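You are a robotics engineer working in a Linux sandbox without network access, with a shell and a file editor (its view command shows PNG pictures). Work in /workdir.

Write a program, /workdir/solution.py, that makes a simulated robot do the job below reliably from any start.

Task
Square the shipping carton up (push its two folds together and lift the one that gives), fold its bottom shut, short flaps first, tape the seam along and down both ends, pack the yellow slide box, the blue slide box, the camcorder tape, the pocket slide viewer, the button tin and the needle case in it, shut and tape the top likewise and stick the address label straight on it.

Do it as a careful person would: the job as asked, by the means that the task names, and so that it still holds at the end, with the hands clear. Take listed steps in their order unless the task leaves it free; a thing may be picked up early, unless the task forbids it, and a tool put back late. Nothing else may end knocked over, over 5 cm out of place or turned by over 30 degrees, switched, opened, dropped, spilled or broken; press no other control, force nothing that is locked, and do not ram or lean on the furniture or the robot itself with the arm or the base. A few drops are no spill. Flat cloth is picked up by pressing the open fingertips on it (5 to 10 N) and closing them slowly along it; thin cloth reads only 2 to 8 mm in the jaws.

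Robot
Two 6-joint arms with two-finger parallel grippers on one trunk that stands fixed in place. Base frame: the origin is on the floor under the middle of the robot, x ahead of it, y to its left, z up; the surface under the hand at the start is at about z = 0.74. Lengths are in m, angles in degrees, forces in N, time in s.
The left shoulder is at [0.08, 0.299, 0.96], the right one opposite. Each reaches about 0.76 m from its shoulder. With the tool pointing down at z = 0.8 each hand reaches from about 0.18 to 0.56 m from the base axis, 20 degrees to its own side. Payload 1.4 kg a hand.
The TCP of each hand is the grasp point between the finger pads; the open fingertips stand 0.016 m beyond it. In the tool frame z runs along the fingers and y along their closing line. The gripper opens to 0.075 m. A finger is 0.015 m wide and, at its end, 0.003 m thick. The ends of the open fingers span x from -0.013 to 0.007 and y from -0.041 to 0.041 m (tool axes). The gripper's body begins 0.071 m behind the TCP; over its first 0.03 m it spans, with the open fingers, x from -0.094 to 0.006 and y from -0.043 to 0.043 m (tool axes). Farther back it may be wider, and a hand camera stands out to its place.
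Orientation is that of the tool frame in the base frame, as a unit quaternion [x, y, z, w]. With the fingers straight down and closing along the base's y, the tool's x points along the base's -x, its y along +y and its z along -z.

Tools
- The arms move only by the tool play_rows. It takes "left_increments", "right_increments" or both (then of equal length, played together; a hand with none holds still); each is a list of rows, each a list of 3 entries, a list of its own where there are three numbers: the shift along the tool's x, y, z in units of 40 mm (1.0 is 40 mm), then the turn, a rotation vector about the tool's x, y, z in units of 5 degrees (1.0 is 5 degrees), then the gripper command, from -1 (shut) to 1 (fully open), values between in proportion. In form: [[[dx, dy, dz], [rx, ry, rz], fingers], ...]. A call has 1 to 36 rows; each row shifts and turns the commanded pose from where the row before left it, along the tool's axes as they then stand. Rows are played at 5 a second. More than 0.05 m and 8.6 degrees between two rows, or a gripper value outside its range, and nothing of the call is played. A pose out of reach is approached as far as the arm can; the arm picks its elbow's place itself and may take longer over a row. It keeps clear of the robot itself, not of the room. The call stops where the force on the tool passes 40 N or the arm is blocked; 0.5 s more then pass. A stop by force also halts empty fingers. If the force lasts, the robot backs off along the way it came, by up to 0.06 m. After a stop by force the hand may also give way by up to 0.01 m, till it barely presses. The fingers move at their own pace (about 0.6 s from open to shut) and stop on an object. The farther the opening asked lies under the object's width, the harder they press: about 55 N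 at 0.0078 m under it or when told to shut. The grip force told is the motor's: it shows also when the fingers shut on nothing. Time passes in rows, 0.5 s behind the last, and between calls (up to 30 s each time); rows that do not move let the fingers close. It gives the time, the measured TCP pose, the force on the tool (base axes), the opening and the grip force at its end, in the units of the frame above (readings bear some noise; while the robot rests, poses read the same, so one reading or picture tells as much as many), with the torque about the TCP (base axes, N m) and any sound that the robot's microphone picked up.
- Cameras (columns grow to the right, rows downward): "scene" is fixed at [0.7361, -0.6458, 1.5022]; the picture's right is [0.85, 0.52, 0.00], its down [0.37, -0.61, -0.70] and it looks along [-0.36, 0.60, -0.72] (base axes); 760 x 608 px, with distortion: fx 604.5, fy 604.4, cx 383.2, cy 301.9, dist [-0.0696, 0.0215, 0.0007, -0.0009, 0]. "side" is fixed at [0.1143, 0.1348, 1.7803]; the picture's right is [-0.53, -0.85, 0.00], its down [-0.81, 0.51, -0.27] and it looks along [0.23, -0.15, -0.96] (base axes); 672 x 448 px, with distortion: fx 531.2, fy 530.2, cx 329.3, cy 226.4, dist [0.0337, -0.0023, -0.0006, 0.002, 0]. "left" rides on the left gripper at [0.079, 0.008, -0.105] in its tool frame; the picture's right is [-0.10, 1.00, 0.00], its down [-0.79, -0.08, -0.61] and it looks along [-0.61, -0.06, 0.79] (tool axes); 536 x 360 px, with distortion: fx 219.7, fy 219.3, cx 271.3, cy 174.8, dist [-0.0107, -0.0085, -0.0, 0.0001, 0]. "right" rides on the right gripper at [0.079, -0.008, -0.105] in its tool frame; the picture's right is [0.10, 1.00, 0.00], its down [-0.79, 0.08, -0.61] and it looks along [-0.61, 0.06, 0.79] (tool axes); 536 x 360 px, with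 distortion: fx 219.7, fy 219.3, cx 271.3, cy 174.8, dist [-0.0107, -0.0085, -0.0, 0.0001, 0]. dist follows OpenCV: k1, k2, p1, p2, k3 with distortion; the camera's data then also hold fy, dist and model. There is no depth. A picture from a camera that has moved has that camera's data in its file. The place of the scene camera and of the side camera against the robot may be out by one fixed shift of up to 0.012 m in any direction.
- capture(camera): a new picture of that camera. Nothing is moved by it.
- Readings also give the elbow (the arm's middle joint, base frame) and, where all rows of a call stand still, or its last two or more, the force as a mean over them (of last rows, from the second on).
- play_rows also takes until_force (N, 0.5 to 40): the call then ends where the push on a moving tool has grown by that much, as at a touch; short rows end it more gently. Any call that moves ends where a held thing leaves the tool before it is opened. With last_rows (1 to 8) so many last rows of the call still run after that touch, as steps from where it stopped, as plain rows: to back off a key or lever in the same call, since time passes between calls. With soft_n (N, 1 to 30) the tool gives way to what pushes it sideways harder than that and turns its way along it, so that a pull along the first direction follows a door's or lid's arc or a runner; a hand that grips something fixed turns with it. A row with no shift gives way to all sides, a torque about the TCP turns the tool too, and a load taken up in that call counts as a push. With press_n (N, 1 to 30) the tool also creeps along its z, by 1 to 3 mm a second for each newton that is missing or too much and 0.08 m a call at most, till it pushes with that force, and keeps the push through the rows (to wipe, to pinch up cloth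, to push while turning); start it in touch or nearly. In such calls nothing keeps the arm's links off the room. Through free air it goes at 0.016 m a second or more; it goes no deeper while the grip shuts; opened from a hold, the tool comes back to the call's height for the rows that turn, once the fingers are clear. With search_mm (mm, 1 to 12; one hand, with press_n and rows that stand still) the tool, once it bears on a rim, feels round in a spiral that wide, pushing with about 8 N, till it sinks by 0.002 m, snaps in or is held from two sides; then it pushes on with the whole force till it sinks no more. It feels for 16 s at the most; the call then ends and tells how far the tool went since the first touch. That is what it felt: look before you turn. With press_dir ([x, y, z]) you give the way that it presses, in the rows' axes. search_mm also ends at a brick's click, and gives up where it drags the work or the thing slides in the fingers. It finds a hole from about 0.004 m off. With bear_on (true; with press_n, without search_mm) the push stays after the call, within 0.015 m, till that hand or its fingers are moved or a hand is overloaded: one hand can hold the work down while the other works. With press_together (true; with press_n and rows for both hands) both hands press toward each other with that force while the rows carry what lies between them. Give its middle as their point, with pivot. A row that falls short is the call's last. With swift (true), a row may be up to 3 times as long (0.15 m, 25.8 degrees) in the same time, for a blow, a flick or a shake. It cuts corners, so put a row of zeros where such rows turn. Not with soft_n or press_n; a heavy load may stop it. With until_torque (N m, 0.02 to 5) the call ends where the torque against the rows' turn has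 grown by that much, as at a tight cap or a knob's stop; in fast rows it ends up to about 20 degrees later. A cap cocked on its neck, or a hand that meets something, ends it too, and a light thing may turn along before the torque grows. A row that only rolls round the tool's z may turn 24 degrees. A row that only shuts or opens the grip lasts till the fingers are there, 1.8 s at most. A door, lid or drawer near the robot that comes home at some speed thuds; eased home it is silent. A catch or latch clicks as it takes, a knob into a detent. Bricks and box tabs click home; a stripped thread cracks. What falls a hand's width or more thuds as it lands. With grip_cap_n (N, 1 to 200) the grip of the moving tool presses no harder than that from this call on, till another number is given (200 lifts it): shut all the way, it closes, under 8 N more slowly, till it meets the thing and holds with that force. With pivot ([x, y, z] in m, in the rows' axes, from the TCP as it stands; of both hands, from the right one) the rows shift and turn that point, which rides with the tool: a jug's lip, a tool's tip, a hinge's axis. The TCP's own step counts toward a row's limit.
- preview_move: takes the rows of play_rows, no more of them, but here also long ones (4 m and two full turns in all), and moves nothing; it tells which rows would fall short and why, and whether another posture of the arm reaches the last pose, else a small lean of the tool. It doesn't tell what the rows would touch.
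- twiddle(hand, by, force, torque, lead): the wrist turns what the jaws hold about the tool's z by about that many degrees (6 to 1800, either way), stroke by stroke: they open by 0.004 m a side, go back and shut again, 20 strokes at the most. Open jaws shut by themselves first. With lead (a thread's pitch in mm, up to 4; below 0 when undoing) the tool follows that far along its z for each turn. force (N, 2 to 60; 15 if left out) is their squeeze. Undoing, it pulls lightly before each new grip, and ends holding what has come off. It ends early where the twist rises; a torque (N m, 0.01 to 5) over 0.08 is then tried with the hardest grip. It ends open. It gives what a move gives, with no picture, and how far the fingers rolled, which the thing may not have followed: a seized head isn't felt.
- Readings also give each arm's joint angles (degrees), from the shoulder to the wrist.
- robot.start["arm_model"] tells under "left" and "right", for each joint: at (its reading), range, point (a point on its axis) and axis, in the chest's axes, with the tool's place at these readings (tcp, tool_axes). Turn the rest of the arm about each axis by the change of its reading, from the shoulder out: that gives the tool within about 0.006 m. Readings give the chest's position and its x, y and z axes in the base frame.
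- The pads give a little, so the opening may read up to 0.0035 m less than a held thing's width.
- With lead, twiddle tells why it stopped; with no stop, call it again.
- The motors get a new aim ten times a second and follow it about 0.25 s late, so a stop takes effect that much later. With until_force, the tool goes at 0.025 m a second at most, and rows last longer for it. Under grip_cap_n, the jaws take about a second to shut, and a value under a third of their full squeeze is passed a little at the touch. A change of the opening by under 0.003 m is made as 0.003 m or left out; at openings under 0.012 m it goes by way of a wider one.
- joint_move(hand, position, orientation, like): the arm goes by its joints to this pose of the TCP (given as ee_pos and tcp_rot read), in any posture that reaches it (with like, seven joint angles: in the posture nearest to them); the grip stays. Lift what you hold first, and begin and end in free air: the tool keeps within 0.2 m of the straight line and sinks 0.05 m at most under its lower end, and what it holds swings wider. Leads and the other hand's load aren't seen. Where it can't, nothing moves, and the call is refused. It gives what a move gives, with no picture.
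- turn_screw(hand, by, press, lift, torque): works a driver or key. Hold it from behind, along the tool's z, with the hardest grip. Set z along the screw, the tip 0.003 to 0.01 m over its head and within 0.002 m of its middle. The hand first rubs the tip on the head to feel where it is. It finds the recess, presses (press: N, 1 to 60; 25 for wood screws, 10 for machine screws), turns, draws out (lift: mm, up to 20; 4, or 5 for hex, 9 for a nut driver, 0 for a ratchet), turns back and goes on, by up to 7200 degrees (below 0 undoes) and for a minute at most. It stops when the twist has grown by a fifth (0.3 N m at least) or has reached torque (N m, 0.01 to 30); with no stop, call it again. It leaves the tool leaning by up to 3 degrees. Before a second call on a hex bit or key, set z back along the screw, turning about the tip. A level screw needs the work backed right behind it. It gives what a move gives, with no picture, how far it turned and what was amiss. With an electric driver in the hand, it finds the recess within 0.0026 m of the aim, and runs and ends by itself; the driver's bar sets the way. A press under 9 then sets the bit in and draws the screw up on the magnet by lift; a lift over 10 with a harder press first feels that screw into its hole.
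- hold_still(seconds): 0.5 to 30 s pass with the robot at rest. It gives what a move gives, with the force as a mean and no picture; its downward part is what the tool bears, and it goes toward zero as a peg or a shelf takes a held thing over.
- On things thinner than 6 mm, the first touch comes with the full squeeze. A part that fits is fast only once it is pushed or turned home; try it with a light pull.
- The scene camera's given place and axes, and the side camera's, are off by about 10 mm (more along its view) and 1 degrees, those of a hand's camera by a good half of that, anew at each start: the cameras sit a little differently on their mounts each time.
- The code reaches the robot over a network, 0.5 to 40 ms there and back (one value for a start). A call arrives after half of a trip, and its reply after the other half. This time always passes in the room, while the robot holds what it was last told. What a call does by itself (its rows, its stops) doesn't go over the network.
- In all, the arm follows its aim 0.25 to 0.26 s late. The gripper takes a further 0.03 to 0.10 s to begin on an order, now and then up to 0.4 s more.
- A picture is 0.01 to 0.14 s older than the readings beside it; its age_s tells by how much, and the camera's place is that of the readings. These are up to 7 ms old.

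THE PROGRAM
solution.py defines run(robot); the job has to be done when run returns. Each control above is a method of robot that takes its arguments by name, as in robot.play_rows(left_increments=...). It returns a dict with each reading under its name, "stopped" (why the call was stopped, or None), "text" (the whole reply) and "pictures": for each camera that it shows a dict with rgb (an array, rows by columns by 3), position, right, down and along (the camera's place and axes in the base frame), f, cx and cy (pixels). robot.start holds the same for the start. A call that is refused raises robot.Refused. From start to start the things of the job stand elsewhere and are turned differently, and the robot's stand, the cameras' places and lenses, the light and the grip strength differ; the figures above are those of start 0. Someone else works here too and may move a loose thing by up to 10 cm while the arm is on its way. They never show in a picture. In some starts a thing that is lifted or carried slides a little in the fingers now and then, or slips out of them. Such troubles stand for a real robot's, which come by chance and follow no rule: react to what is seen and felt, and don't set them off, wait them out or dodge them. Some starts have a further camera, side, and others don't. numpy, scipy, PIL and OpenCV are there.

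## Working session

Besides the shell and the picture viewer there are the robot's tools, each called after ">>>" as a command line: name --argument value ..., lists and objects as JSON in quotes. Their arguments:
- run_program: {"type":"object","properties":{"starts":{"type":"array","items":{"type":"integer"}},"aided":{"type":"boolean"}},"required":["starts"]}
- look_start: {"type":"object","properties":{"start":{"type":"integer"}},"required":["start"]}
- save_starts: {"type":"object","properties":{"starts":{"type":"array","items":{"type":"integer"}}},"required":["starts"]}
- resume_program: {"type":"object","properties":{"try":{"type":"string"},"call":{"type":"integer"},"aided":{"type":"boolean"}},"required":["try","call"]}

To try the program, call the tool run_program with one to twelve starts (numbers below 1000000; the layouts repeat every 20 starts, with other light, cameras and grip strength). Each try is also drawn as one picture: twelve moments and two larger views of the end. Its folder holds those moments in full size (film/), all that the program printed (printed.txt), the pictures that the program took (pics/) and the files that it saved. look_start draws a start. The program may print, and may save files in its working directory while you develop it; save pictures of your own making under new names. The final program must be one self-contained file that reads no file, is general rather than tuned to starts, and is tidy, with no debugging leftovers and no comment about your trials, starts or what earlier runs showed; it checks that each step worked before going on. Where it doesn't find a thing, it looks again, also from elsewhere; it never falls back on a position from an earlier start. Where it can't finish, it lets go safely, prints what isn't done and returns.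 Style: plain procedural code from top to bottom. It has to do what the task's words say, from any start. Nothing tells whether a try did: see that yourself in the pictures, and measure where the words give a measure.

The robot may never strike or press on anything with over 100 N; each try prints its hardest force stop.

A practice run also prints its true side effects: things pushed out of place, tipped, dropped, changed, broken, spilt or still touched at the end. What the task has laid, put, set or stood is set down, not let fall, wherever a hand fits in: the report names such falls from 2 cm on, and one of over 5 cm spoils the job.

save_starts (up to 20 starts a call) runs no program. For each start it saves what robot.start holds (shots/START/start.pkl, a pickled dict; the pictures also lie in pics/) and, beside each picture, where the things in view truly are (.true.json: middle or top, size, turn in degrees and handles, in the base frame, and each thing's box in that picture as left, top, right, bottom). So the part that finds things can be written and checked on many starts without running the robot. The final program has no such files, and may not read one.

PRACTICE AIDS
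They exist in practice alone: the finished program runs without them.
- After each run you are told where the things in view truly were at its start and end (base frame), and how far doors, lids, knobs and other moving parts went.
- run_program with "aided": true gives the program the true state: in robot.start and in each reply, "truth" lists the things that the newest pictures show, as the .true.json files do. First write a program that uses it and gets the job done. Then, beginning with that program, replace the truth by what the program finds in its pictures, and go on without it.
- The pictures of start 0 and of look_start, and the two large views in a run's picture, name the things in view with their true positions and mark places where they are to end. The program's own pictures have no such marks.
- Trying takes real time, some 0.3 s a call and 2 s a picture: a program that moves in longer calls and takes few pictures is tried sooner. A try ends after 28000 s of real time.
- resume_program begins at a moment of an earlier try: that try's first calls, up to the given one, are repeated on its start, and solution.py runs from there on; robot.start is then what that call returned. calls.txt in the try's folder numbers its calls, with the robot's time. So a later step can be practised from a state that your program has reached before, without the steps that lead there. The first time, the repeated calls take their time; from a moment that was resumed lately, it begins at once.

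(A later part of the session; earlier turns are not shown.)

```bash
cd /workdir && cat src/see.py src/dbg.py src/aid.py tools/mk.py tools/dry.py tools/rep.py tools/sv.py
```

```text
# ---------------------------------------------------------------- cameras

def given_place(picture):
    u, _, v = np.linalg.svd(np.array([picture['right'], picture['down'], picture['along']], float).T)
    return frame(picture['position'], u @ v)


def camera_place(picture, offset, mount):
    name = picture['name']
    return forward(name, picture['joints'][name] + offset[name]) @ mount[name] if name in HANDS else mount[name]


def look(camera):
    """A new picture, with the arms' state and the camera's true place."""
    picture = dict(S['robot'].capture(camera=camera)['pictures'][camera], name=camera,
                   joints={h: link_angles(h) for h in HANDS}, gaps={h: width(h) for h in HANDS})
    carrier = reading(S['reply'], camera) if camera in HANDS else np.eye(4)
    S['mount'].setdefault(camera, inverse(carrier) @ given_place(picture))
    return dict(picture, T=camera_place(picture, S['offset'], S['mount']))


def lens(picture):
    K = np.array([[picture['f'], 0, picture['cx']], [0, picture.get('fy', picture['f']), picture['cy']], [0, 0, 1]])
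    return K, np.array(picture.get('dist', np.zeros(5)), float)


def project(picture, points):
    K, (k1, k2, p1, p2, k3) = lens(picture)
    c = apply(inverse(picture['T']), points)
    depth = np.maximum(c[..., 2], 1e-3)
    x, y = c[..., 0] / depth, c[..., 1] / depth
    r = np.minimum(x * x + y * y, 10)
    s = 1 + k1 * r + k2 * r * r + k3 * r ** 3
    u = (x * s + 2 * p1 * x * y + p2 * (r + 2 * x * x)) * K[0, 0] + K[0, 2]
    v = (y * s + p1 * (r + 2 * y * y) + 2 * p2 * x * y) * K[1, 1] + K[1, 2]
    unseen = (c[..., 2] < 0.01) | (r > 1.5 * (K[0, 2] ** 2 + K[1, 2] ** 2) / K[0, 0] ** 2)
    return np.where(unseen[..., None], -99.0, np.stack([u, v], -1))


def bearings(picture, pixels):
    n = cv2.undistortPoints(np.asarray(pixels, float).reshape(-1, 1, 2), *lens(picture)).reshape(-1, 2)
    rays = np.c_[n, np.ones(len(n))]
    return rays / np.linalg.norm(rays, axis=1, keepdims=True)


def on_plane(picture, pixels, height):
    rays, eye = bearings(picture, pixels) @ picture['T'][:3, :3].T, picture['T'][:3, 3]
    return eye + rays * ((height - eye[2]) / np.minimum(rays[:, 2:], -1e-3))


def grid(x0, x1, y0, y1, z, step):
    x, y = np.meshgrid(np.arange(x1, x0, -step), np.arange(y1, y0, -step), indexing='ij')
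    return np.stack([x, y, np.full(x.shape, z)], -1)


def sample(picture, points, image=None):
    return cv2.remap(picture['rgb'] if image is None else image, project(picture, points).astype(np.float32),
                     None, cv2.INTER_LINEAR)


def features(picture, mask):
    """SIFT points of the picture itself and of the table as seen from above."""
    sift = cv2.SIFT_create(nfeatures=600, contrastThreshold=0.015, edgeThreshold=8, enable_precise_upscale=True)
    grey = cv2.cvtColor(picture['rgb'], cv2.COLOR_RGB2GRAY)
    plan = grid(0.1, 0.7, -0.75, 0.65, 0.755, 0.0016)
    seen = cv2.erode(sample(picture, plan, mask), np.ones((13, 13), np.uint8))
    pixels, marks = [np.zeros((0, 2))], [np.zeros((0, 128), np.float32)]
    for flat, image, allowed in ((False, grey, mask), (True, sample(picture, plan, grey), seen)):
        points, found = sift.detectAndCompute(image, allowed)
        small = [p.size < 14 for p in points]
        if any(small):
            uv = np.array([p.pt for p in points])[small]
            if flat:
                uv = project(picture, plan[0, 0] - 0.0016 * np.c_[uv[:, 1], uv[:, 0], np.zeros(len(uv))])
            pixels.append(uv)
            marks.append(found[small])
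    pixels, marks = np.vstack(pixels), np.vstack(marks)
    return pixels, bearings(picture, pixels), np.sqrt(marks / marks.sum(1, keepdims=True))


def matches(first, second, A, B):
    """Bearings of the points that two pictures, taken at about A and B, have in common."""
    alike = first[2] @ second[2].T
    j = alike.argmax(1)
    best = alike.max(1)
    i = np.nonzero((best > 0.92) & (alike.max(0)[j] == best))[0]
    j = j[i]
    same = abs(second[0][j][:, None] - second[0]).sum(2) < 4
    clear = 1 - best[i] < 0.7 * (1 - np.where(same, 0, alike[i]).max(1, initial=0))
    a, b = first[1][i[clear]], second[1][j[clear]]
    ra, rb, base = a @ A[:3, :3].T, b @ B[:3, :3].T, unit(B[:3, 3] - A[:3, 3])
    normal = np.cross(base, ra)
    likely = (abs((normal * rb).sum(1)) < 0.22 * np.linalg.norm(normal, axis=1)) & (ra @ base > rb @ base - 0.2)
    a, b = a[likely], b[likely]
    if len(a) >= 14:
        good = cv2.findEssentialMat(a[:, :2] / a[:, 2:], b[:, :2] / b[:, 2:], np.eye(3), cv2.RANSAC, 0.99, 0.0045)[1]
        if good is not None and np.count_nonzero(good) >= 12:
            return a[good.ravel() > 0], b[good.ravel() > 0]
    return a[:0], b[:0]


def epipolar(places, I, J, a, b, focal):
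    """Pixels by which matched bearings miss each other."""
    ra, rb = np.einsum('nij,nj->ni', places[I, :3, :3], a), np.einsum('nij,nj->ni', places[J, :3, :3], b)
    base = places[J, :3, 3] - places[I, :3, 3]
    ca, cb = np.cross(base, ra), np.cross(base, rb)
    return (ra * cb).sum(1) / np.sqrt((cb * cb).sum(1) / focal[I] ** 2 + (ca * ca).sum(1) / focal[J] ** 2)


def finger_marks(pictures):
    """Mask of what the open hand leaves free in its own pictures, and the pixels of its two tips."""
    light = np.percentile([p['rgb'][..., 0] for p in pictures], 65, axis=0).astype(np.float32)
    dark, bright = np.percentile(light[120:200, 170:370], [4, 70])
    _, labels = cv2.connectedComponents((light < (dark + bright) / 2).astype(np.uint8))
    hand = labels == np.bincount(labels[260:][labels[260:] > 0]).argmax()
    tips = []
    for left in (150, 268):
        v, u = np.nonzero(hand[:, left:left + 118])
        top, column = v.min() - 5, int(u[v < v.min() + 2].mean()) + left - 7
        patch = cv2.resize(light[top:top + 14, column:column + 15], None, fx=4, fy=4, interpolation=cv2.INTER_CUBIC)
        v, u = np.nonzero(patch < np.percentile(patch, [4, 70]).mean())
        tips.append([(u[v < v.min() + 8].mean() + 0.5) / 4 - 0.5 + column, v.min() / 4 - 0.5 + top])
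    hand[285:, 100:440] = True
    return cv2.erode((~hand).astype(np.uint8) * 255, np.ones((11, 11), np.uint8)), np.array(tips)


def calibrate(pictures):
    """Fit the encoders' offsets and the cameras' true places to pictures of the resting table."""
    fixed = [p['name'] for p in pictures if p['name'] not in HANDS]
    own = {h: [p for p in pictures if p['name'] == h] for h in HANDS}
    marks = {h: finger_marks(own[h]) for h in HANDS}
    found = [features(p, np.full(p['rgb'].shape[:2], 255, np.uint8) if p['name'] in fixed else marks[p['name']][0])
             for p in pictures]
    pairs = [(i, j, *matches(found[i], found[j], pictures[i]['T'], pictures[j]['T']))
             for i in range(len(pictures)) for j in range(i)]
    I, J = (np.concatenate([np.full(len(p[2]), p[k]) for p in pairs]) for k in (0, 1))
    a, b = (np.vstack([p[k] for p in pairs]) for k in (2, 3))
    focal = np.array([p['f'] for p in pictures])
    spread = np.ravel([[2, 1, 1, 3, 3, 4]] * 2 + [[0.005, 0.005, 0.01, 0.5, 0.5, 0.5]] * 2
                      + [[0.015, 0.015, 0.02, 1, 1, 1]] * len(fixed))

    def unpack(x):
        rows = (x * spread).reshape(-1, 6)
        return dict(zip(HANDS, rows)), {name: S['mount'][name] @ frame(by[:3], turn(by[3:], 1))
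                                        for name, by in zip([*HANDS, *fixed], rows[2:])}

    def misses(x):
        offset, mount = unpack(x)
        places = np.array([camera_place(p, offset, mount) for p in pictures])
        tips = [project(dict(own[h][0], T=mount[h]), [[0.0047, -0.0395, 0.016], [0.0047, 0.0395, 0.016]])
                - marks[h][1] for h in HANDS]
        return np.r_[epipolar(places, I, J, a, b, focal), np.ravel(tips)]

    x = np.zeros(len(spread))
    for scale in (40, 20, 10, 5, 3, 2, 1.5, 1.5, 1.5):
        miss = misses(x)
        weight = np.r_[np.full(len(I), 0.35), np.full(8, 2.0)] / np.sqrt(1 + (miss / scale) ** 2) ** 1.5
        slopes = np.array([(misses(x + 1e-3 * e) - miss) / 1e-3 for e in np.eye(len(x))]) * weight
        x -= np.linalg.solve(slopes @ slopes.T + np.eye(len(x)), slopes @ (miss * weight) + x)
    miss = misses(x)
    S['offset'], S['mount'] = unpack(x)
    for h in HANDS:
        S['goal'][h] = pose(h)
    return np.count_nonzero(abs(miss) < 1), np.median(abs(miss)), miss[-8:]


def raise_frame(by):
    """Shift the arms and the scene camera together, as a touch on the board tells."""
    for place in (*SHOULDERS.values(), S['mount']['scene'][:3, 3]):
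        place[2] += by


# Tool place (y toward the hand's own side), heading, lean and roll of the calibration views.
SURVEY = ((0.30, 0.22, 0.99, -10, 5, 50), (0.33, 0.33, 0.93, 0, -12, 0), (0.45, 0.25, 0.98, -60, 25, 0),
          (0.44, 0.05, 0.94, -80, 10, -40), (0.40, -0.05, 1.08, -45, 35, -50), (0.33, -0.08, 0.93, -50, 10, 10),
          (0.33, 0.02, 0.96, 30, 25, 0), (0.28, 0.10, 0.95, -40, -8, -30), (0.28, 0.30, 0.98, -50, 35, -40),
          (0.36, 0.27, 0.95, 60, 8, -10), (0.27, 0.33, 1.0, 0, 0, -20))


def survey():
    pictures = []
    move(PARK)
    for hand in HANDS:
        s = SIDE[hand]
        for x, y, z, yaw, lean, roll in SURVEY:
            go(hand, frame([x, s * y, z], aim(s * yaw, lean, s * roll)), wait=2)
            pictures.append(look(hand))
        go(hand, PARK[hand], wait=2)
        pictures.append(look(hand))
    return pictures + [look(name) for name in S['robot'].start['pictures'] if name not in HANDS]

import pickle,base64,zlib,time
np.set_printoptions(precision=3,suppress=True,linewidth=200)
say=print
def print(*a):
    with open('log.txt','a') as f: say(*a,file=f)
class Counter:
    def __init__(s,robot,n): s.r=robot; s.n=n; s.start=robot.start; s.Refused=robot.Refused; s.truth={}
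    def __getattr__(s,k):
        def f(**a):
            out=getattr(s.r,k)(**a); s.n+=1
            if out.get('stopped'): print('  STOP',s.n,out['stopped'][:200])
            for line in out['text'].split('\n'):
                if any(w in line for w in ('sound','short','heard','note')): print('  TXT',s.n,line[:200])
            if k=='capture':
                for t in out.get('truth',[]): s.truth[t['name']]=t
            return out
        return f
def check(name):
    S['shoulders']=SHOULDERS; S['nsnap']=NSNAP[0]
    pickle.dump(({k:v for k,v in S.items() if k!='robot'},S['robot'].n),open(f'ck_{name}.pkl','wb'))
    print('CHECK',name,S['robot'].n,'t',S['reply']['t'])
NSNAP=[0]
def snap(name,cams=('scene','side'),say=True):
    S['robot'].truth={}; out=[]
    for c in cams:
        out.append(look(c))
    T=S['robot'].truth
    pickle.dump((out,T,{h:pose(h) for h in HANDS},{k:v for k,v in S['reply'].items() if k not in('pictures','truth')}),open(f'snap_{NSNAP[0]:03d}_{name}.pkl','wb'))
    if say:
        c=T.get('shipping carton',{})
        print(NSNAP[0],name,c.get('centre'),c.get('yaw'),c.get('tilt'),angles(T))
    S['robot'].truth={}
    NSNAP[0]+=1
    return T
def tell(*hands):
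    for h in hands:
        P=pose(h); G=S['goal'][h]
        print('   ',h,P[:3,3],'err',((P[:3,3]-G[:3,3])*1000).round(1),rotvec(P[:3,:3]@G[:3,:3].T).round(1),'F',S['reply'][h+'_ft_force'],'w',width(h))
def start(robot):
    if STATE is None:
        begin(Counter(robot,0)); S['truth0']={t['name']:t for t in robot.start.get('truth',[])}
        return None
    st,n,STAGE=min(pickle.loads(zlib.decompress(base64.b64decode(STATE))),key=lambda s:abs(s[0]['reply']['t']-robot.start['t'])/1000+sum(abs(np.subtract(s[0]['reply'][k],robot.start[k])).sum() for k in('left_ee_pos','right_ee_pos')))
    SHOULDERS.update(st.get('shoulders',{})); NSNAP[0]=st.get('nsnap',0)
    begin(robot); S.update(st); S['robot']=Counter(robot,n)
    S.setdefault('push',{h:np.zeros(3) for h in HANDS})
    S.setdefault('load',{h:(np.zeros(3),np.zeros(3)) for h in HANDS})
    return STAGE
def force(h,at=None):
    at=S['contact'][h] if at is None else at
    q=joints_for(h,reading(S['reply'],h)); T,P,A=chain(h,q+S['offset'][h])
    tau=np.radians(joints_for(h,S['command'][h])-q-give(h,q,*S['load'][h]))*STIFFNESS
    J=np.cross(A,apply(T,at)-P); w=1/(np.radians(FRICTION)*STIFFNESS)
    return np.linalg.lstsq(J*w[:,None],tau*w,rcond=None)[0].round(1)
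def tf(*hands):
    print('     ',*[f"{h[0]} {apply(pose(h),S['contact'][h])} e{((apply(pose(h),S['contact'][h])-apply(S['goal'][h],S['contact'][h]))*1000).round().astype(int)} f{force(h)}" for h in hands])
def part(T,n):
    t=T.get('shipping carton '+n); return None if t is None else np.array(t['centre'])
def parts(T):
    print('     ',' '.join(''.join(w[0] for w in n.split()[2:])+str(t['centre']) for n,t in T.items() if 'now' in t))
def model_parts(th,flap):
    c,s=np.cos(np.radians(th)),np.sin(np.radians(th)); out={}
    walls={'front':(vec(-.075*c,-.075*s,0),Y,.048),'back':(vec(.075*c,.075*s,0),-Y,.048),'right':(vec(.11,0,0),vec(-s,c,0),.044),'left':(vec(-.11,0,0),vec(s,-c,0),.044)}
    for n,(p,inw,h) in walls.items():
        out[n+' wall']=p
        for e,sg in(('bottom',1),('top',-1)):
            a=np.radians(flap.get(f'{n} {e} flap',0)); out[f'{n} {e} flap']=p+sg*Z*(h+.0375*np.cos(a))+inw*.0375*np.sin(a)
    return out
def true_carton(T,guess,th=90):
    obs={n[16:]:np.array(t['centre']) for n,t in T.items() if n.startswith('shipping carton ') and 'now' in t}
    if 'shipping carton' in T: obs['front wall']=np.array(T['shipping carton']['centre'])
    fl={n[16:]:t['now'] for n,t in T.items() if 'now' in t}
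    th=fl.get('left wall',fl.get('right wall',180-fl.get('back wall',180-th))); M=model_parts(th,fl)
    def un(x): return frame(guess[:3,3]+x[:3],turn(x[3:],57.3)@guess[:3,:3])
    r=least_squares(lambda x:np.r_[np.ravel([apply(un(x),M[n])-p for n,p in obs.items()]),x*1e-3],np.zeros(6)); C=un(r.x)
    ('    carton',C[:3,3],'x',C[:3,0],'z',C[:3,2],'head %.1f th %.0f res %.4f'%(np.degrees(np.arctan2(C[1,0],C[0,0])),th,abs(r.fun).max()))
    return C,th
def note(name,*cams):
    if cams: snap(name,cams)
    else: print(name)
    print('     ',*[f"{h[0]} {apply(pose(h),S['contact'][h])} e{((apply(pose(h),S['contact'][h])-apply(S['goal'][h],S['contact'][h]))*1000).round().astype(int)} f{force(h).round().astype(int)} w{width(h)*1000:.1f}" for h in HANDS])
def mark(name): check(name+'%d'%S['turned'])
def rolled(step):
    C=S['carton']; print('   roll',np.round(step,3),(apply(inverse(C)@pose('right'),S['contact']['right'])*1000).round(),(C[:3,:3].T@force('right')).round(1))
def keep(name,pics,faces):
    T=dict(S['robot'].truth); S['robot'].truth={}
    if len(pics)<7:
        pickle.dump(([{k:v for k,v in p.items() if k!='tones'} for p in pics],T,{h:pose(h) for h in HANDS},{k:v for k,v in S['reply'].items() if k not in('pictures','truth')},faces,{k:S.get(k) for k in('carton','skew','turned','wood','gun hold','things')}),open(f'snap_{NSNAP[0]:03d}_{name.split()[-1]}.pkl','wb'))
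    NSNAP[0]+=1; return T
def saw(name,pics,G,*scores):
    T=keep(name,pics,[apply(G,f) for f in ([f for f,_ in LOOKS[name]] if name in LOOKS else flat_faces())]) if len(pics)<7 else S['robot'].truth
    t=T.get({'tape gun':'red tape gun','flat':'shipping carton'}.get(name,name))
    print(NSNAP[0]-1,name,G[:3,3],'%.0f'%heading(G),np.round(scores,2),*(('vs truth',((G[:3,3]-t['centre'])*1000).round(),round((heading(G)-t['yaw']+45)%90-45),'tilt',t['tilt']) if t else ()))
def angles(T): return ' '.join(''.join(w[0] for w in n.split()[2:])+'=%d'%t['now'] for n,t in sorted(T.items()) if 'now' in t and abs(t['now'])>1)
def seen_carton(pics,C0,by,upper,support):
    C=S['carton']; T=keep('carton',pics,[apply(shifted(C,0,0,by[2]),f) for f in carton_faces(S['skew'],upper+by[5:],90*S['turned'])]); F=frame([0,0,0],turn(X,180*S['turned'])); tr=''
    if sum('now' in t for t in T.values())>2:
        mid=C@frame((turn(Z,S['skew'])@Y-Y)*WIDE); B=true_carton(T,mid@F,90+S['skew'])[0]@F
        tr='vs truth %s %.1f tilt %.0f'%(((mid-B)[:3,3]*1000).round(),heading(C)-heading(B),np.linalg.norm(rotvec(B[:3,:3]@C[:3,:3].T)[:2]))
    print(NSNAP[0]-1,'carton',C[:3,3],'%.1f'%heading(C),'by',(by[:3]*1000).round(),'%.1f'%by[3],'th %.0f'%(90+S['skew']),(upper+by[5:]).round(),'s%.2f'%support,tr,angles(T))
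def seen_gun(pics,G,by,support):
    saw('tape gun',pics,G,support); print('    slid',(by[:3]*1000).round(),by[3:].round(1))
def seen_flat(pics,faces,by,support):
    T=keep('flat',pics,faces); print(NSNAP[0]-1,'flat by',(by[:3]*1000).round(),by[3:].round(1),'s%.2f'%support,T.get('shipping carton',{}).get('centre'),angles(T))
# LAST=stage mk.py driver [run:ck[=stage] ...]
import sys,pickle,base64,zlib,os,glob
parts=['kin','arm','see','model','find','job','dbg','aid']
s=''.join(open(f'src/{p}.py').read() for p in parts)
s+=f"LAST={os.environ.get('LAST')!r}\n"; states=[]
for a in sys.argv[2:]:
    r,ck=a.split(':'); ck,_,stage=ck.partition('='); d=(glob.glob(f'runs/{r}')+glob.glob(f'runs/{r}*'))[0]
    st,n=pickle.load(open(f'{d}/ck_{ck}.pkl','rb')); st['reply']={k:v for k,v in st['reply'].items() if k!='pictures'}
    states.append((st,n,stage or ck)); print('resume',d,n)
s+=f"STATE={base64.b64encode(zlib.compress(pickle.dumps(states))) if states else None!r}\n"+open(sys.argv[1]).read()
open('solution.py','w').write(s); compile(s,'solution.py','exec')
# dry.py layout [-v]: ideal robot, reports reach and clearance by line of job.py
exec(open('/workdir/tools/lib.py').read())
import traceback,time
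LOG={}
class Fake:
    Refused=Exception
    def __init__(s): s.T={h:PARK[h].copy() for h in HANDS}; s.w={h:0.075 for h in HANDS}; s.t=0; s.n=0; s.start=s.reply()
    def reply(s):
        r={'stopped':None,'text':'heard: rip snap','t':s.t,'pictures':{}}
        for h in HANDS:
            q=joints_for(h,s.T[h])-FRICTION*S.get('way',{h:0})[h]; k=-SIDE[h]
            if 'push' in S: q=q-give(h,q,S['push'][h],S['contact'][h])-give(h,q,*S['load'][h])
            T=forward(h,q)
            r.update({h+'_ee_pos':T[:3,3],h+'_tcp_rot':Rot.from_matrix(T[:3,:3]).as_quat(),h+'_width':s.w[h],h+'_joint angles':[k*q[0],q[1],0,q[2]+90,q[3],90-k*q[4],k*q[5]]})
        return r
    def hold_still(s,seconds): s.t+=seconds; return s.reply()
    def play_rows(s,**a):
        fr=[f for f in traceback.extract_stack() if f.filename=='job.py']; key=STAGE+' '+'/'.join(str(f.lineno) for f in fr); s.n+=1
        hs=[h for h in HANDS if h+'_increments' in a]
        for i in range(len(a[hs[0]+'_increments'])):
            for h in hs:
                d,r,g=a[h+'_increments'][i]; s.T[h]=s.T[h]@frame(np.array(d)*0.04,turn(r,5)); s.w[h]=(g+1)*0.0375
            s.t+=0.2; r=s.reply(); q={h:joints_of(r,h) for h in HANDS}; B={h:balls(h,q[h],s.w[h]) for h in HANDS}
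            oth=[v for k,v in S['solids'].items() if k!='carton']
            v=[min(margin(h,s.T[h]) for h in hs),apart(*B.values())*1000,min(room(B[h],STAND[:2]) for h in hs)*1000,min(room(B[h],oth) for h in hs)*1000,min(room(B[h],[S['solids']['carton']]) for h in hs)*1000 if 'carton' in S['solids'] and any(f.name in('travel','swing') for f in traceback.extract_stack()) else 999]
            LOG[key]=np.minimum(LOG.get(key,v),v)
        s.t+=0.5; return s.reply()
def note(*a): pass
mark=rolled=check=note
def require(*a): pass
TR=truth_of(int(sys.argv[1]))
FL=placed(*TR['shipping carton']['centre'][:2],0,0)
def find_flat(f): S['skew']+=6; return f
def raise_frame(b): pass
def pushing(h): return vec(5,5,-5)
def find_carton(folds,*c,**k):
    set_carton(S['carton'],HIGH+FLAP*np.cos(np.radians(min(folds.get(n,0) for n in HINGES))))
    if folds: S['skew']=0
    return {n:folds.get(n,0) for n in HINGES}
def find(n,h): set_thing(n,S['things'][n]); return S['things'][n]
def find_gun_in_hand(): return S['gun hold']
def survey(): pass
def calibrate(p): pass
def find_all(p):
    for n in GOODS:
        t=TR.get(n,{'centre':[0.23,FL[1,3]+0.185,0.766],'yaw':-90}); set_thing(n,placed(*t['centre'],t['yaw']))
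    set_thing('tape gun',FL@placed(0.041,-0.357,0.778,5)); set_thing('address label',FL@frame([0.107,-0.5,0.824])); return nudged(FL,vec(-0.006,0,0,float(os.environ.get('YAW',3))))
say=print
def print(*a): pass
STAGE=''
src=open('/workdir/exp/j1.py').read(); exec(src[:src.index('def run(')].replace('survey.pkl','/dev/null'))
begin(Fake())
for n in [n[2:] for n in list(globals()) if n.startswith('s_')]:
    STAGE=n; t=time.time()
    try: globals()['s_'+n]()
    except Failed as e: say('FAILED',n,e,[f.lineno for f in traceback.extract_tb(e.__traceback__) if f.filename=='job.py']); break
say(sys.argv[1],'t %.0f calls %d'%(S['robot'].t,S['robot'].n),'[margin arms stand things carton]')
for k,v in LOG.items():
    if '-v' in sys.argv or np.any(v<[5,15,8,0,0]): say('  ',k,v.round().astype(int))
def rep(f,*pairs):
    p=f if '/' in f else f'/workdir/src/{f}.py'; s=open(p).read()
    for a,b in zip(pairs[::2],pairs[1::2]):
        assert s.count(a)==1,(s.count(a),a); s=s.replace(a,b)
    open(p,'w').write(s)
# sv.py run 'pat[:cam],...' cols width [cx cy cz r]: montage of snaps with the fitted faces
exec(open('/workdir/tools/lib.py').read())
r,pat=sys.argv[1:3]; cols=int(sys.argv[3]); w=int(sys.argv[4]); ims=[];labs=[]
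for r in r.split(','):
  for q in pat.split(','):
    q,_,cams=q.partition(':')
    for f in sorted(glob.glob(f'{rd(r)}/snap_{q}*.pkl')):
        d=pickle.load(open(f,'rb'))
        for p in d[0]:
            if cams and p['name'][0] not in cams: continue
            im=p['rgb'][...,::-1].copy()
            if len(d)>4 and len(sys.argv)<6: im=drawn(p,d[4],w)
            elif p['name'] in HANDS: im=cv2.resize(cv2.rotate(im,cv2.ROTATE_180)[:,28:508],(w,w*3//4),interpolation=cv2.INTER_CUBIC)
            else:
                v=np.array(sys.argv[5:9] or [0.37,-0.06,0.87,0.25],float); c=v[:3]; u=project(p,c); k=w/(2*v[3]*p['f']/np.linalg.norm(c-p['T'][:3,3]))
                im=cv2.warpAffine(im,np.array([[k,0,w/2-k*u[0]],[0,k,w*3/8-k*u[1]]]),(w,w*3//4),flags=cv2.INTER_CUBIC)
            ims.append((255*(im/255.)**0.8).astype(np.uint8)); labs.append(r[-2:]+' '+os.path.basename(f)[5:-4])
montage(ims,'/workdir/v/m.png',cols,w,labs)
```

```bash
cd /workdir && LAST=upright python3 tools/mk.py exp/j1.py && python3 tools/dry.py 14 | head -20
```

```text
14 t 308 calls 196 [margin arms stand things carton]
   tube 103/67/43 [ 43 163 170  -3 999]
   tube 103/67/44 [ 46 163 170  -3 999]
   tube 103/76 [ 47 169 170  -8 999]
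   tube 103/85 [ 32 123 151  -8 999]
   shorts 238/27 [  4  76 199 163  23]
   started 253 [  4  74 191 204  21]
   taped 383/358 [ 35  15  38 245 999]
   taped 387/358 [ 26  11  30 196 999]
```

>>> run_program --starts '[14,1,8,9]' --aided true

```text
start 14: the program ran to its end; ended at 207 s after 150 calls; force stops 0; side effects: none; picture: runs/066_start14/film.png
truly, at the start (base frame, m): shipping carton middle [0.313, 0.042, 0.751], turned -90.0 degrees; yellow slide box middle [0.533, 0.291, 0.762], turned 116.0 degrees; shipping carton inside top [0.271, 0.042, 0.827], turned -90.0 degrees; blue slide box middle [0.485, 0.381, 0.764], turned 169.0 degrees; camcorder tape middle [0.336, 0.228, 0.758], turned 0.0 degrees; pocket slide viewer middle [0.231, 0.227, 0.766], turned -90.0 degrees; button tin middle [0.268, 0.307, 0.762], turned -74.0 degrees; needle case middle [0.345, 0.374, 0.759], turned 103.0 degrees; address label middle [0.421, -0.457, 0.824], turned -90.0 degrees; shipping carton back bottom flap middle [0.227, -0.108, 0.76], turned to 0.0 degrees (shut 90.0, open 0.0); shipping carton back wall middle [0.314, -0.107, 0.76], turned to 178.0 degrees (shut 90.0, open 0.0); shipping carton front bottom flap middle [0.226, 0.042, 0.751], turned to 0.0 degrees (shut 90.0, open 0.0); packing board middle [0.343, -0.062, 0.744], turned -90.0 degrees; shipping carton left bottom flap middle [0.23, 0.077, 0.757], turned to 0.0 degrees (shut 90.0, open 0.0); shipping carton left wall middle [0.312, 0.078, 0.757], turned to 2.0 degrees (shut 90.0, open 0.0); shipping carton right bottom flap middle [0.232, -0.143, 0.753], turned to -0.0 degrees (shut 90.0, open 0.0)
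truly, at the end (base frame, m): shipping carton middle [0.463, -0.003, 0.874], turned -78.0 degrees; yellow slide box middle [0.533, 0.29, 0.762], turned 116.0 degrees; shipping carton inside top [0.541, 0.013, 0.911], turned -78.0 degrees; blue slide box middle [0.485, 0.381, 0.764], turned 169.0 degrees; camcorder tape middle [0.336, 0.228, 0.758], turned 0.0 degrees; pocket slide viewer middle [0.231, 0.227, 0.766], turned -90.0 degrees; button tin middle [0.268, 0.307, 0.762], turned -74.0 degrees; needle case middle [0.345, 0.374, 0.759], turned 103.0 degrees; address label middle [0.421, -0.457, 0.824], turned -90.0 degrees; red tape gun middle [0.256, -0.379, 0.778], turned 65.0 degrees; shipping carton front bottom flap middle [0.467, -0.003, 0.96], turned to -1.4 degrees (shut 90.0, open 0.0); label feeder middle [0.447, -0.457, 0.786], turned -90.0 degrees; packing board middle [0.343, -0.062, 0.744], turned -90.0 degrees; shipping carton front top flap middle [0.459, -0.003, 0.787], turned to 1.1 degrees (shut 90.0, open 0.0); shipping carton left bottom flap middle [0.521, 0.093, 0.952], turned to 0.0 degrees (shut 90.0, open 0.0); shipping carton left wall middle [0.516, 0.092, 0.87], turned to 66.8 degrees (shut 90.0, open 0.0)
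truly, parts that move: shipping carton back bottom flap turns from 90 (shut) to 0 (open) degrees: 0 at the start, -1.2 to 0.5 on the way, 0.5 at the end; shipping carton back wall turns from 90 (shut) to 0 (open) degrees: 178 at the start, 79 to 178 on the way, 113.9 at the end; shipping carton front bottom flap turns from 90 (shut) to 0 (open) degrees: 0 at the start, -2.3 to 0.3 on the way, -1.4 at the end; shipping carton left bottom flap turns from 90 (shut) to 0 (open) degrees: 0 at the start, 0 to 0 on the way, 0 at the end; shipping carton left wall turns from 90 (shut) to 0 (open) degrees: 2 at the start, 2 to 125.1 on the way, 66.8 at the end; shipping carton right bottom flap turns from 90 (shut) to 0 (open) degrees: -0 at the start, -1.3 to -0 on the way, -1.3 at the end; shipping carton right wall turns from 90 (shut) to 0 (open) degrees: 2 at the start, 2 to 125.1 on the way, 66.8 at the end; shipping carton left top flap turns from 90 (shut) to 0 (open) degrees: 0 at the start, 0 to 1.9 on the way, 1.4 at the end
FAILED shorts the hand did not get hold of a flap

start 1: the program ran to its end; ended at 168 s after 119 calls; force stops 2, the hardest at 40 N; side effects: none; picture: runs/066_start1/film.png
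truly, at the start (base frame, m): shipping carton middle [0.305, 0.116, 0.751], turned -90.0 degrees; yellow slide box middle [0.44, 0.301, 0.764], turned 0.0 degrees; shipping carton inside top [0.263, 0.116, 0.827], turned -90.0 degrees; blue slide box middle [0.47, 0.415, 0.764], turned -111.0 degrees; camcorder tape middle [0.33, 0.301, 0.758], turned 0.0 degrees; pocket slide viewer middle [0.225, 0.301, 0.766], turned -90.0 degrees; button tin middle [0.225, 0.389, 0.762], turned -90.0 degrees; needle case middle [0.314, 0.428, 0.759], turned -31.0 degrees; address label middle [0.411, -0.384, 0.824], turned -90.0 degrees; shipping carton back wall middle [0.306, -0.034, 0.76], turned to 178.0 degrees (shut 90.0, open 0.0); shipping carton back bottom flap middle [0.219, -0.034, 0.76], turned to 0.0 degrees (shut 90.0, open 0.0); packing board middle [0.335, 0.011, 0.744], turned -90.0 degrees; shipping carton right wall middle [0.306, -0.069, 0.753], turned to 2.0 degrees (shut 90.0, open 0.0); shipping carton front bottom flap middle [0.219, 0.116, 0.751], turned to 0.0 degrees (shut 90.0, open 0.0); shipping carton right bottom flap middle [0.223, -0.069, 0.753], turned to -0.0 degrees (shut 90.0, open 0.0); shipping carton left wall middle [0.305, 0.151, 0.757], turned to 2.0 degrees (shut 90.0, open 0.0)
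truly, at the end (base frame, m): shipping carton middle [0.362, 0.004, 0.751], turned -88.0 degrees; yellow slide box middle [0.44, 0.301, 0.764], turned 0.0 degrees; shipping carton inside top [0.32, 0.002, 0.827], turned -88.0 degrees; blue slide box middle [0.47, 0.415, 0.764], turned -111.0 degrees; camcorder tape middle [0.33, 0.301, 0.758], turned 0.0 degrees; pocket slide viewer middle [0.225, 0.301, 0.766], turned -90.0 degrees; button tin middle [0.225, 0.389, 0.762], turned -90.0 degrees; needle case middle [0.314, 0.428, 0.759], turned -31.0 degrees; address label middle [0.411, -0.384, 0.824], turned -90.0 degrees; shipping carton left wall middle [0.359, 0.082, 0.821], turned to 63.5 degrees (shut 90.0, open 0.0); shipping carton left top flap middle [0.441, 0.085, 0.82], turned to 1.2 degrees (shut 90.0, open 0.0); shipping carton left bottom flap middle [0.277, 0.079, 0.821], turned to 0.0 degrees (shut 90.0, open 0.0); red tape gun middle [0.344, -0.242, 0.778], turned 5.0 degrees; shipping carton right wall middle [0.369, -0.141, 0.819], turned to 63.5 degrees (shut 90.0, open 0.0); label feeder middle [0.437, -0.384, 0.786], turned -90.0 degrees; shipping carton right bottom flap middle [0.286, -0.144, 0.819], turned to -0.0 degrees (shut 90.0, open 0.0)
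truly, parts that move: shipping carton back wall turns from 90 (shut) to 0 (open) degrees: 178 at the start, 94.1 to 178 on the way, 94.1 at the end; shipping carton back bottom flap turns from 90 (shut) to 0 (open) degrees: 0 at the start, 0 to 0 on the way, 0 at the end; shipping carton right wall turns from 90 (shut) to 0 (open) degrees: 2 at the start, 2 to 118 on the way, 63.5 at the end; shipping carton front bottom flap turns from 90 (shut) to 0 (open) degrees: 0 at the start, 0 to 0 on the way, 0 at the end; shipping carton right bottom flap turns from 90 (shut) to 0 (open) degrees: -0 at the start, -0 to -0 on the way, -0 at the end; shipping carton left wall turns from 90 (shut) to 0 (open) degrees: 2 at the start, 2 to 118 on the way, 63.5 at the end; shipping carton left bottom flap turns from 90 (shut) to 0 (open) degrees: 0 at the start, 0 to 0 on the way, 0 at the end; shipping carton left top flap turns from 90 (shut) to 0 (open) degrees: 0 at the start, 0 to 1.2 on the way, 1.2 at the end
FAILED tube the carton did not stay square

start 8: the program ran to its end; ended at 212 s after 155 calls; force stops 0; side effects: none; picture: runs/066_start8/film.png
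truly, at the start (base frame, m): shipping carton middle [0.314, -0.102, 0.751], turned -91.0 degrees; yellow slide box middle [0.517, 0.117, 0.764], turned -166.0 degrees; shipping carton inside top [0.272, -0.101, 0.827], turned -91.0 degrees; blue slide box middle [0.434, 0.268, 0.761], turned -17.0 degrees; camcorder tape middle [0.327, 0.241, 0.758], turned 96.0 degrees; pocket slide viewer middle [0.238, 0.084, 0.766], turned -91.0 degrees; button tin middle [0.254, 0.169, 0.762], turned 1.0 degrees; needle case middle [0.334, 0.078, 0.759], turned 13.0 degrees; address label middle [0.409, -0.604, 0.824], turned -91.0 degrees; shipping carton back wall middle [0.311, -0.252, 0.76], turned to 178.0 degrees (shut 90.0, open 0.0); shipping carton back top flap middle [0.398, -0.254, 0.76], turned to 0.0 degrees (shut 90.0, open 0.0); packing board middle [0.342, -0.208, 0.744], turned -91.0 degrees; shipping carton right wall middle [0.311, -0.287, 0.753], turned to 2.0 degrees (shut 90.0, open 0.0); shipping carton right top flap middle [0.393, -0.289, 0.753], turned to -0.0 degrees (shut 90.0, open 0.0); shipping carton back bottom flap middle [0.225, -0.25, 0.76], turned to 0.0 degrees (shut 90.0, open 0.0); shipping carton front top flap middle [0.4, -0.104, 0.751], turned to 0.0 degrees (shut 90.0, open 0.0)
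truly, at the end (base frame, m): shipping carton middle [0.462, -0.079, 0.751], turned -70.0 degrees; yellow slide box middle [0.517, 0.117, 0.764], turned -166.0 degrees; shipping carton inside top [0.423, -0.094, 0.827], turned -70.0 degrees; blue slide box middle [0.434, 0.269, 0.761], turned -17.0 degrees; camcorder tape middle [0.327, 0.24, 0.758], turned 96.0 degrees; pocket slide viewer middle [0.238, 0.084, 0.766], turned -91.0 degrees; button tin middle [0.254, 0.169, 0.762], turned 1.0 degrees; needle case middle [0.334, 0.078, 0.759], turned 13.0 degrees; address label middle [0.409, -0.604, 0.824], turned -91.0 degrees; red tape gun middle [0.259, -0.43, 0.778], turned 55.0 degrees; shipping carton left bottom flap middle [0.36, -0.04, 0.818], turned to 0.1 degrees (shut 90.0, open 0.0); shipping carton back bottom flap middle [0.408, -0.182, 0.882], turned to 1.5 degrees (shut 90.0, open 0.0); label feeder middle [0.435, -0.605, 0.786], turned -91.0 degrees; shipping carton left wall middle [0.437, -0.011, 0.818], turned to 58.8 degrees (shut 90.0, open 0.0); shipping carton front bottom flap middle [0.381, -0.109, 0.751], turned to 0.9 degrees (shut 90.0, open 0.0); shipping carton back wall middle [0.489, -0.152, 0.883], turned to 121.2 degrees (shut 90.0, open 0.0)
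truly, parts that move: shipping carton back wall turns from 90 (shut) to 0 (open) degrees: 178 at the start, 86.2 to 178 on the way, 121.2 at the end; shipping carton back top flap turns from 90 (shut) to 0 (open) degrees: 0 at the start, -1 to 0.5 on the way, -0.8 at the end; shipping carton right wall turns from 90 (shut) to 0 (open) degrees: 2 at the start, 2 to 121 on the way, 58.8 at the end; shipping carton right top flap turns from 90 (shut) to 0 (open) degrees: -0 at the start, -0.1 to 6.6 on the way, 1.1 at the end; shipping carton back bottom flap turns from 90 (shut) to 0 (open) degrees: 0 at the start, -0.6 to 1.5 on the way, 1.5 at the end; shipping carton front top flap turns from 90 (shut) to 0 (open) degrees: 0 at the start, -0.3 to 0 on the way, -0.3 at the end; shipping carton right bottom flap turns from 90 (shut) to 0 (open) degrees: -0 at the start, -0 to -0 on the way, -0 at the end; shipping carton left top flap turns from 90 (shut) to 0 (open) degrees: 0 at the start, -0.5 to 2.1 on the way, -0.5 at the end
FAILED shorts the hand did not get hold of a flap

start 9: the program ran to its end; ended at 264 s after 209 calls; force stops 0; side effects: keep carton left bottom is still touched; keep carton front bottom is still touched; keep carton back bottom is still touched; picture: runs/066_start9/film.png
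truly, at the start (base frame, m): shipping carton middle [0.31, 0.06, 0.751], turned -91.0 degrees; yellow slide box middle [0.472, 0.221, 0.764], turned -101.0 degrees; shipping carton inside top [0.268, 0.06, 0.827], turned -91.0 degrees; blue slide box middle [0.51, 0.383, 0.764], turned -109.0 degrees; camcorder tape middle [0.323, 0.24, 0.758], turned 172.0 degrees; pocket slide viewer middle [0.232, 0.246, 0.766], turned -91.0 degrees; button tin middle [0.234, 0.334, 0.762], turned -91.0 degrees; needle case middle [0.332, 0.409, 0.759], turned -121.0 degrees; address label middle [0.408, -0.441, 0.824], turned -91.0 degrees; shipping carton back bottom flap middle [0.222, -0.089, 0.76], turned to 0.0 degrees (shut 90.0, open 0.0); shipping carton back wall middle [0.308, -0.09, 0.76], turned to 178.0 degrees (shut 90.0, open 0.0); shipping carton front bottom flap middle [0.224, 0.061, 0.751], turned to 0.0 degrees (shut 90.0, open 0.0); shipping carton left bottom flap middle [0.228, 0.096, 0.757], turned to 0.0 degrees (shut 90.0, open 0.0); shipping carton left wall middle [0.31, 0.095, 0.757], turned to 2.0 degrees (shut 90.0, open 0.0); packing board middle [0.339, -0.045, 0.744], turned -91.0 degrees; shipping carton right bottom flap middle [0.225, -0.124, 0.753], turned to -0.0 degrees (shut 90.0, open 0.0)
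truly, at the end (base frame, m): shipping carton middle [0.253, -0.127, 0.873], turned -60.0 degrees; yellow slide box middle [0.472, 0.221, 0.764], turned -101.0 degrees; shipping carton inside top [0.317, -0.09, 0.919], turned -60.0 degrees; blue slide box middle [0.51, 0.383, 0.764], turned -109.0 degrees; camcorder tape middle [0.323, 0.24, 0.758], turned 172.0 degrees; pocket slide viewer middle [0.232, 0.246, 0.766], turned -91.0 degrees; button tin middle [0.234, 0.334, 0.762], turned -91.0 degrees; needle case middle [0.332, 0.409, 0.759], turned -121.0 degrees; address label middle [0.408, -0.442, 0.824], turned -91.0 degrees; shipping carton left bottom flap middle [0.236, -0.096, 0.955], turned to 1.2 degrees (shut 90.0, open 0.0); shipping carton back bottom flap middle [0.335, -0.253, 0.96], turned to -5.7 degrees (shut 90.0, open 0.0); shipping carton front bottom flap middle [0.248, -0.13, 0.959], turned to -0.7 degrees (shut 90.0, open 0.0); shipping carton left wall middle [0.241, -0.094, 0.873], turned to 2.0 degrees (shut 90.0, open 0.0); shipping carton right bottom flap middle [0.347, -0.286, 0.955], turned to 5.8 degrees (shut 90.0, open 0.0); shipping carton back wall middle [0.336, -0.252, 0.873], turned to 178.0 degrees (shut 90.0, open 0.0); shipping carton right wall middle [0.348, -0.286, 0.873], turned to 2.0 degrees (shut 90.0, open 0.0)
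truly, parts that move: shipping carton back bottom flap turns from 90 (shut) to 0 (open) degrees: 0 at the start, -13 to 0 on the way, -5.7 at the end; shipping carton back wall turns from 90 (shut) to 0 (open) degrees: 178 at the start, 60.2 to 178 on the way, 178 at the end; shipping carton front bottom flap turns from 90 (shut) to 0 (open) degrees: 0 at the start, -6 to 0.4 on the way, -0.7 at the end; shipping carton left bottom flap turns from 90 (shut) to 0 (open) degrees: 0 at the start, 0 to 15 on the way, 1.2 at the end; shipping carton left wall turns from 90 (shut) to 0 (open) degrees: 2 at the start, 2 to 119.8 on the way, 2 at the end; shipping carton right bottom flap turns from 90 (shut) to 0 (open) degrees: -0 at the start, -0 to 60.8 on the way, 5.8 at the end; shipping carton right wall turns from 90 (shut) to 0 (open) degrees: 2 at the start, 2 to 119.8 on the way, 2 at the end; shipping carton left top flap turns from 90 (shut) to 0 (open) degrees: 0 at the start, 0 to 2.7 on the way, 0.1 at the end
FAILED shorts the hand did not get hold of a flap
```

```bash
cd /workdir && for s in 14 1; do echo == $s; grep -v -E "^sweep|vs truth.*tilt [0-9]+\.[0-9]" runs/066_start$s/log.txt | cut -c1-220; done
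```

```text
== 14
(np.int64(5088), np.float64(0.2676041991963396), array([ 0.282, -0.059, -0.214,  0.143,  0.118,  0.191, -0.197, -0.032]))
-1 yellow slide box [0.529 0.302 0.761] 116 [0.83 0.67] vs truth [-4. 11. -1.] 0 tilt 10
-1 blue slide box [0.478 0.39  0.761] 169 [0.93 0.76] vs truth [-7.  9. -3.] 0 tilt 0
-1 camcorder tape [0.33  0.234 0.757] 2 [0.87 0.77] vs truth [-6.  6. -1.] 2 tilt 0
-1 needle case [0.337 0.381 0.757] 103 [0.84 0.8 ] vs truth [-8.  7. -2.] 0 tilt 0
-1 button tin [0.26  0.314 0.762] -31 [0.85 0.87] vs truth [-8.  7.  0.] 43 tilt 0
-1 pocket slide viewer [0.225 0.232 0.766] -89 [0.87 0.77] vs truth [-6.  5. -0.] 1 tilt 0
-1 tape gun [ 0.357 -0.311  0.778] 7 [0.86 0.81] vs truth [ 3.  4. -0.] 2 tilt 0
-1 address label [ 0.43  -0.45   0.822] 2 [0.94 0.61] vs truth [ 9.  7. -2.] 2 tilt 0
0 flat [ 0.312  0.047 -0.002] 2 [0.31] vs truth [  -1.    5. -753.] 2 tilt 0
cpu 24.27153569
CHECK cal 51 t 66.8
1 flat by [-0.  1. -0.] [-0.1 -0.1] s0.45 [0.313, 0.042, 0.751] bw=178 lw=2 rw=2
rise 0.0022 [ 0.114 -0.01   0.751] {'left': np.float64(0.7486433643310998), 'right': np.float64(0.7485175281004653)}
2 pin [0.307, 0.04, 0.751] -87.0 0 bw=176 lw=3 rw=3
      l [0.426 0.041 0.751] e[1 2 0] f[  0  -1 -16] w0.0 r [ 0.426 -0.204  0.752] e[ -2 -12   1] f[1 4 0] w75.2
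3 lifted None None None btf=-2 bw=119 lw=60 rtf=8 rw=60
      l [0.425 0.039 0.751] e[1 1 1] f[ -1  -6 -16] w0.0 r [ 0.423 -0.118  0.865] e[-4 17 -5] f[0 2 3] w75.2
4 flat by [-6. -4. -1.] [ 2.1 18.2] s0.36 [0.306, 0.039, 0.751] btf=-1 bw=160 lw=19 rtf=1 rw=19
CHECK open0 93 t 137.6
5 beside [0.306, 0.039, 0.751] -87.0 0 lw=19 rtf=1 rw=19
      l [0.296 0.167 0.75 ] e[-2  0 -1] f[ 0  0 -2] w0.0 r [ 0.322 -0.23   0.773] e[ 0 -2  0] f[ 0  0 -2] w0.0
6 over [0.376, -0.041, 0.756] -85.0 2 ltf=1 lw=125 rtf=1 rw=125
      l [0.366 0.087 0.75 ] e[-7  3  0] f[ 1 -5 -4] w0.0 r [ 0.387 -0.089  0.85 ] e[  4 -12   3] f[ 0  4 -3] w0.0
7 carton [ 0.374 -0.028  0.826] -85.5 by [-6.  4.  1.] 0.9 th 72 [-4.  0.  1. -1.] s0.39 vs truth [ 2.  5. -2.] 1.0 tilt 0 bw=107 ltf=1 lw=72 rw=72
CHECK tube 111 t 160.5
  TXT 114 left hand out of reach, approached as far as the arm can: row 6 (row 6: the arm would meet the robot's body; short by 0.009 m and 0.0 degrees)
8 tipped [0.425, -0.04, 0.789] -82.0 21 bbf=-1 bw=108 lw=72 rw=72
      l [ 0.361 -0.086  0.976] e[-2  0 -3] f[ 2 -1  0] w2.4 r [ 0.277 -0.302  1.056] e[ 0 -2  0] f[-1  0  3] w0.0
  STOP 120 stopped in row 13 (left hand): the held thing left the tool; the commanded pose is now the measured one
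CHECK stood 124 t 181.2
9 tape gun [ 0.358 -0.311  0.778] 7 [0.81 0.81] vs truth [4. 4. 0.] 2 tilt 0
    seek [ 0.016 -0.002  0.     5.766  0.727  1.482  1.306 -0.672 -3.9  ] 0.32585869942062407 [  0.058  -0.045  -0.003   5.962 -10.352  -2.02   -0.216   4.642  -4.023] 0.37066729776231633
10 carton [ 0.351 -0.022  0.873] -56.2 by [16. -2.  0.] 5.8 th 72 [ 1.  1. -1. -4.] s0.33 vs truth [-177.  -25.    3.] 22.0 tilt 4 fbf=-1 lw=66 rbf=-1
CHECK aside 141 t 197.7
take
      l [ 0.261 -0.023  0.979] e[ 0 -1  1] f[ 0  0 -1] w0.0 r [ 0.356 -0.271  0.851] e[-2  0 -7] f[-2 -3  5] w49.6
Traceback (most recent call last):
  File "solution.py", line 1484, in run
    globals()['s_'+n](); check(n)
    ~~~~~~~~~~~~~~~~~^^
  File "solution.py", line 1474, in s_shorts
    def s_shorts(): fold_shorts(placed(0.34,S['bay'],ON_FLAPS,-62))
                    ~~~~~~~~~~~^^^^^^^^^^^^^^^^^^^^^^^^^^^^^^^^^^^^
  File "solution.py", line 1186, in fold_shorts
    take_flap('left', drawn_back(flap('front') @ hold, 0.06), flap('front') @ hold)
    ~~~~~~~~~^^^^^^^^^^^^^^^^^^^^^^^^^^^^^^^^^^^^^^^^^^^^^^^^^^^^^^^^^^^^^^^^^^^^^^
  File "solution.py", line 987, in take_flap
    require(0.0008 < width(hand) < 0.008, 'the hand did not get hold of a flap')
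    ~~~~~~~^^^^^^^^^^^^^^^^^^^^^^^^^^^^^^^^^^^^^^^^^^^^^^^^^^^^^^^^^^^^^^^^^^^^^
  File "solution.py", line 124, in require
    raise Failed(trouble)
<run_path>.Failed: the hand did not get hold of a flap

11 failed [0.463, -0.003, 0.874] -78.0 94 fbf=-1 ftf=1 lw=66
      l [ 0.261 -0.023  0.979] e[ 0 -1  1] f[ 0  0 -1] w0.0 r [ 0.356 -0.271  0.851] e[-2  0 -7] f[-2 -3  5] w49.6
== 1
(np.int64(7097), np.float64(0.25790913281824823), array([ 0.148, -0.126, -0.255,  0.04 ,  0.11 ,  0.005, -0.093,  0.095]))
-1 yellow slide box [0.426 0.312 0.762] 2 [0.89 0.86] vs truth [-14.  11.  -2.] 2 tilt 0
-1 blue slide box [0.452 0.426 0.761] 70 [0.89 0.83] vs truth [-18.  11.  -3.] 1 tilt 0
-1 camcorder tape [0.317 0.309 0.757] 2 [0.92 0.83] vs truth [-13.   8.  -1.] 2 tilt 0
-1 needle case [0.297 0.435 0.758] 150 [0.82 0.85] vs truth [-17.   7.  -1.] 1 tilt 0
-1 button tin [0.209 0.394 0.763] 99 [0.87 0.89] vs truth [-16.   5.   1.] 9 tilt 0
-1 pocket slide viewer [0.212 0.306 0.766] -89 [0.92 0.81] vs truth [-13.   5.   0.] 1 tilt 0
-1 tape gun [ 0.346 -0.234  0.777] 7 [0.85 0.83] vs truth [ 2.  8. -1.] 2 tilt 0
-1 address label [ 0.419 -0.372  0.822] 2 [0.95 0.71] vs truth [ 8. 12. -2.] 2 tilt 0
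0 flat [ 0.299  0.124 -0.   ] 2 [0.35] vs truth [  -6.    8. -751.] 2 tilt 0
cpu 24.479968464000002
CHECK cal 51 t 68.5
1 flat by [-1.  1. -2.] [-0.   0.5] s0.50 [0.305, 0.116, 0.751] bw=178 lw=2 rw=2
rise 0.0021 [ 0.114 -0.011  0.748] {'left': np.float64(0.7462271666870437), 'right': np.float64(0.7456817566251672)}
2 pin None None None bw=177 lw=2 rw=2
      l [0.413 0.116 0.748] e[1 1 0] f[  0   0 -16] w0.0 r [ 0.419 -0.126  0.747] e[  3 -13  -1] f[-2  5 -1] w75.0
3 lifted [0.299, 0.114, 0.752] -88.0 0 btf=-1 bw=121 ftf=-1 ltf=1 rtf=7 rw=58
      l [0.413 0.116 0.749] e[2 1 0] f[ -1  -5 -16] w0.0 r [ 0.415 -0.045  0.865] e[ 0 12 -3] f[-1  4  1] w75.0
4 flat by [-7. -3. -0.] [ 2.4 18.3] s0.41 [0.298, 0.114, 0.751] btf=-1 bw=160 ltf=1 lw=19 rtf=1 rw=19
CHECK open0 99 t 143.7
5 beside [0.298, 0.114, 0.751] -88.0 0 ltf=1 lw=19 rtf=1 rw=19
      l [0.283 0.244 0.753] e[-1  0  2] f[ 0  0 -3] w0.0 r [ 0.309 -0.15   0.774] e[-1 -1  2] f[ 0  0 -4] w0.0
  STOP 107 stopped in row 4 (left hand): the force on the tool passed its limit at 40 N (the readings are from after the stop); the commanded pose is now the measured one
  STOP 108 stopped in row 5 (left hand): the force on the tool passed its limit at 40 N (the readings are from after the stop); the commanded pose is now the measured one
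6 over [0.37, 0.008, 0.753] -85.0 1 ltf=1 lw=118 rtf=1 rw=118
      l [0.354 0.129 0.751] e[-8  8  0] f[ 2 -8 -5] w0.0 r [ 0.381 -0.046  0.854] e[ 7 -7  8] f[ 0  4 -6] w0.0
7 carton [0.359 0.01  0.826] -86.2 by [-11.   5.   1.] -0.2 th 64 [-2.  2. -1. -2.] s0.46 vs truth [-2.  6. -1.] 1.4 tilt 0 ltf=1 lw=63 rw=63
Traceback (most recent call last):
  File "solution.py", line 1484, in run
    globals()['s_'+n](); check(n)
    ~~~~~~~~~~~~~~~~~^^
  File "solution.py", line 1469, in s_tube
    def s_tube(): square_up(S['flat'])
                  ~~~~~~~~~^^^^^^^^^^^
  File "solution.py", line 1062, in square_up
    return push_folds(flat)
  File "solution.py", line 1097, in push_folds
    require(abs(S['skew']) < 25, 'the carton did not stay square')
    ~~~~~~~^^^^^^^^^^^^^^^^^^^^^^^^^^^^^^^^^^^^^^^^^^^^^^^^^^^^^^^
  File "solution.py", line 124, in require
    raise Failed(trouble)
<run_path>.Failed: the carton did not stay square

8 failed [0.362, 0.004, 0.751] -88.0 0 ltf=1 lw=63 rw=63
      l [0.362 0.151 0.909] e[ 0 -2 -2] f[-1  3  4] w0.0 r [ 0.381 -0.281  0.92 ] e[-2 -2  1] f[-1  0  3] w0.0
```

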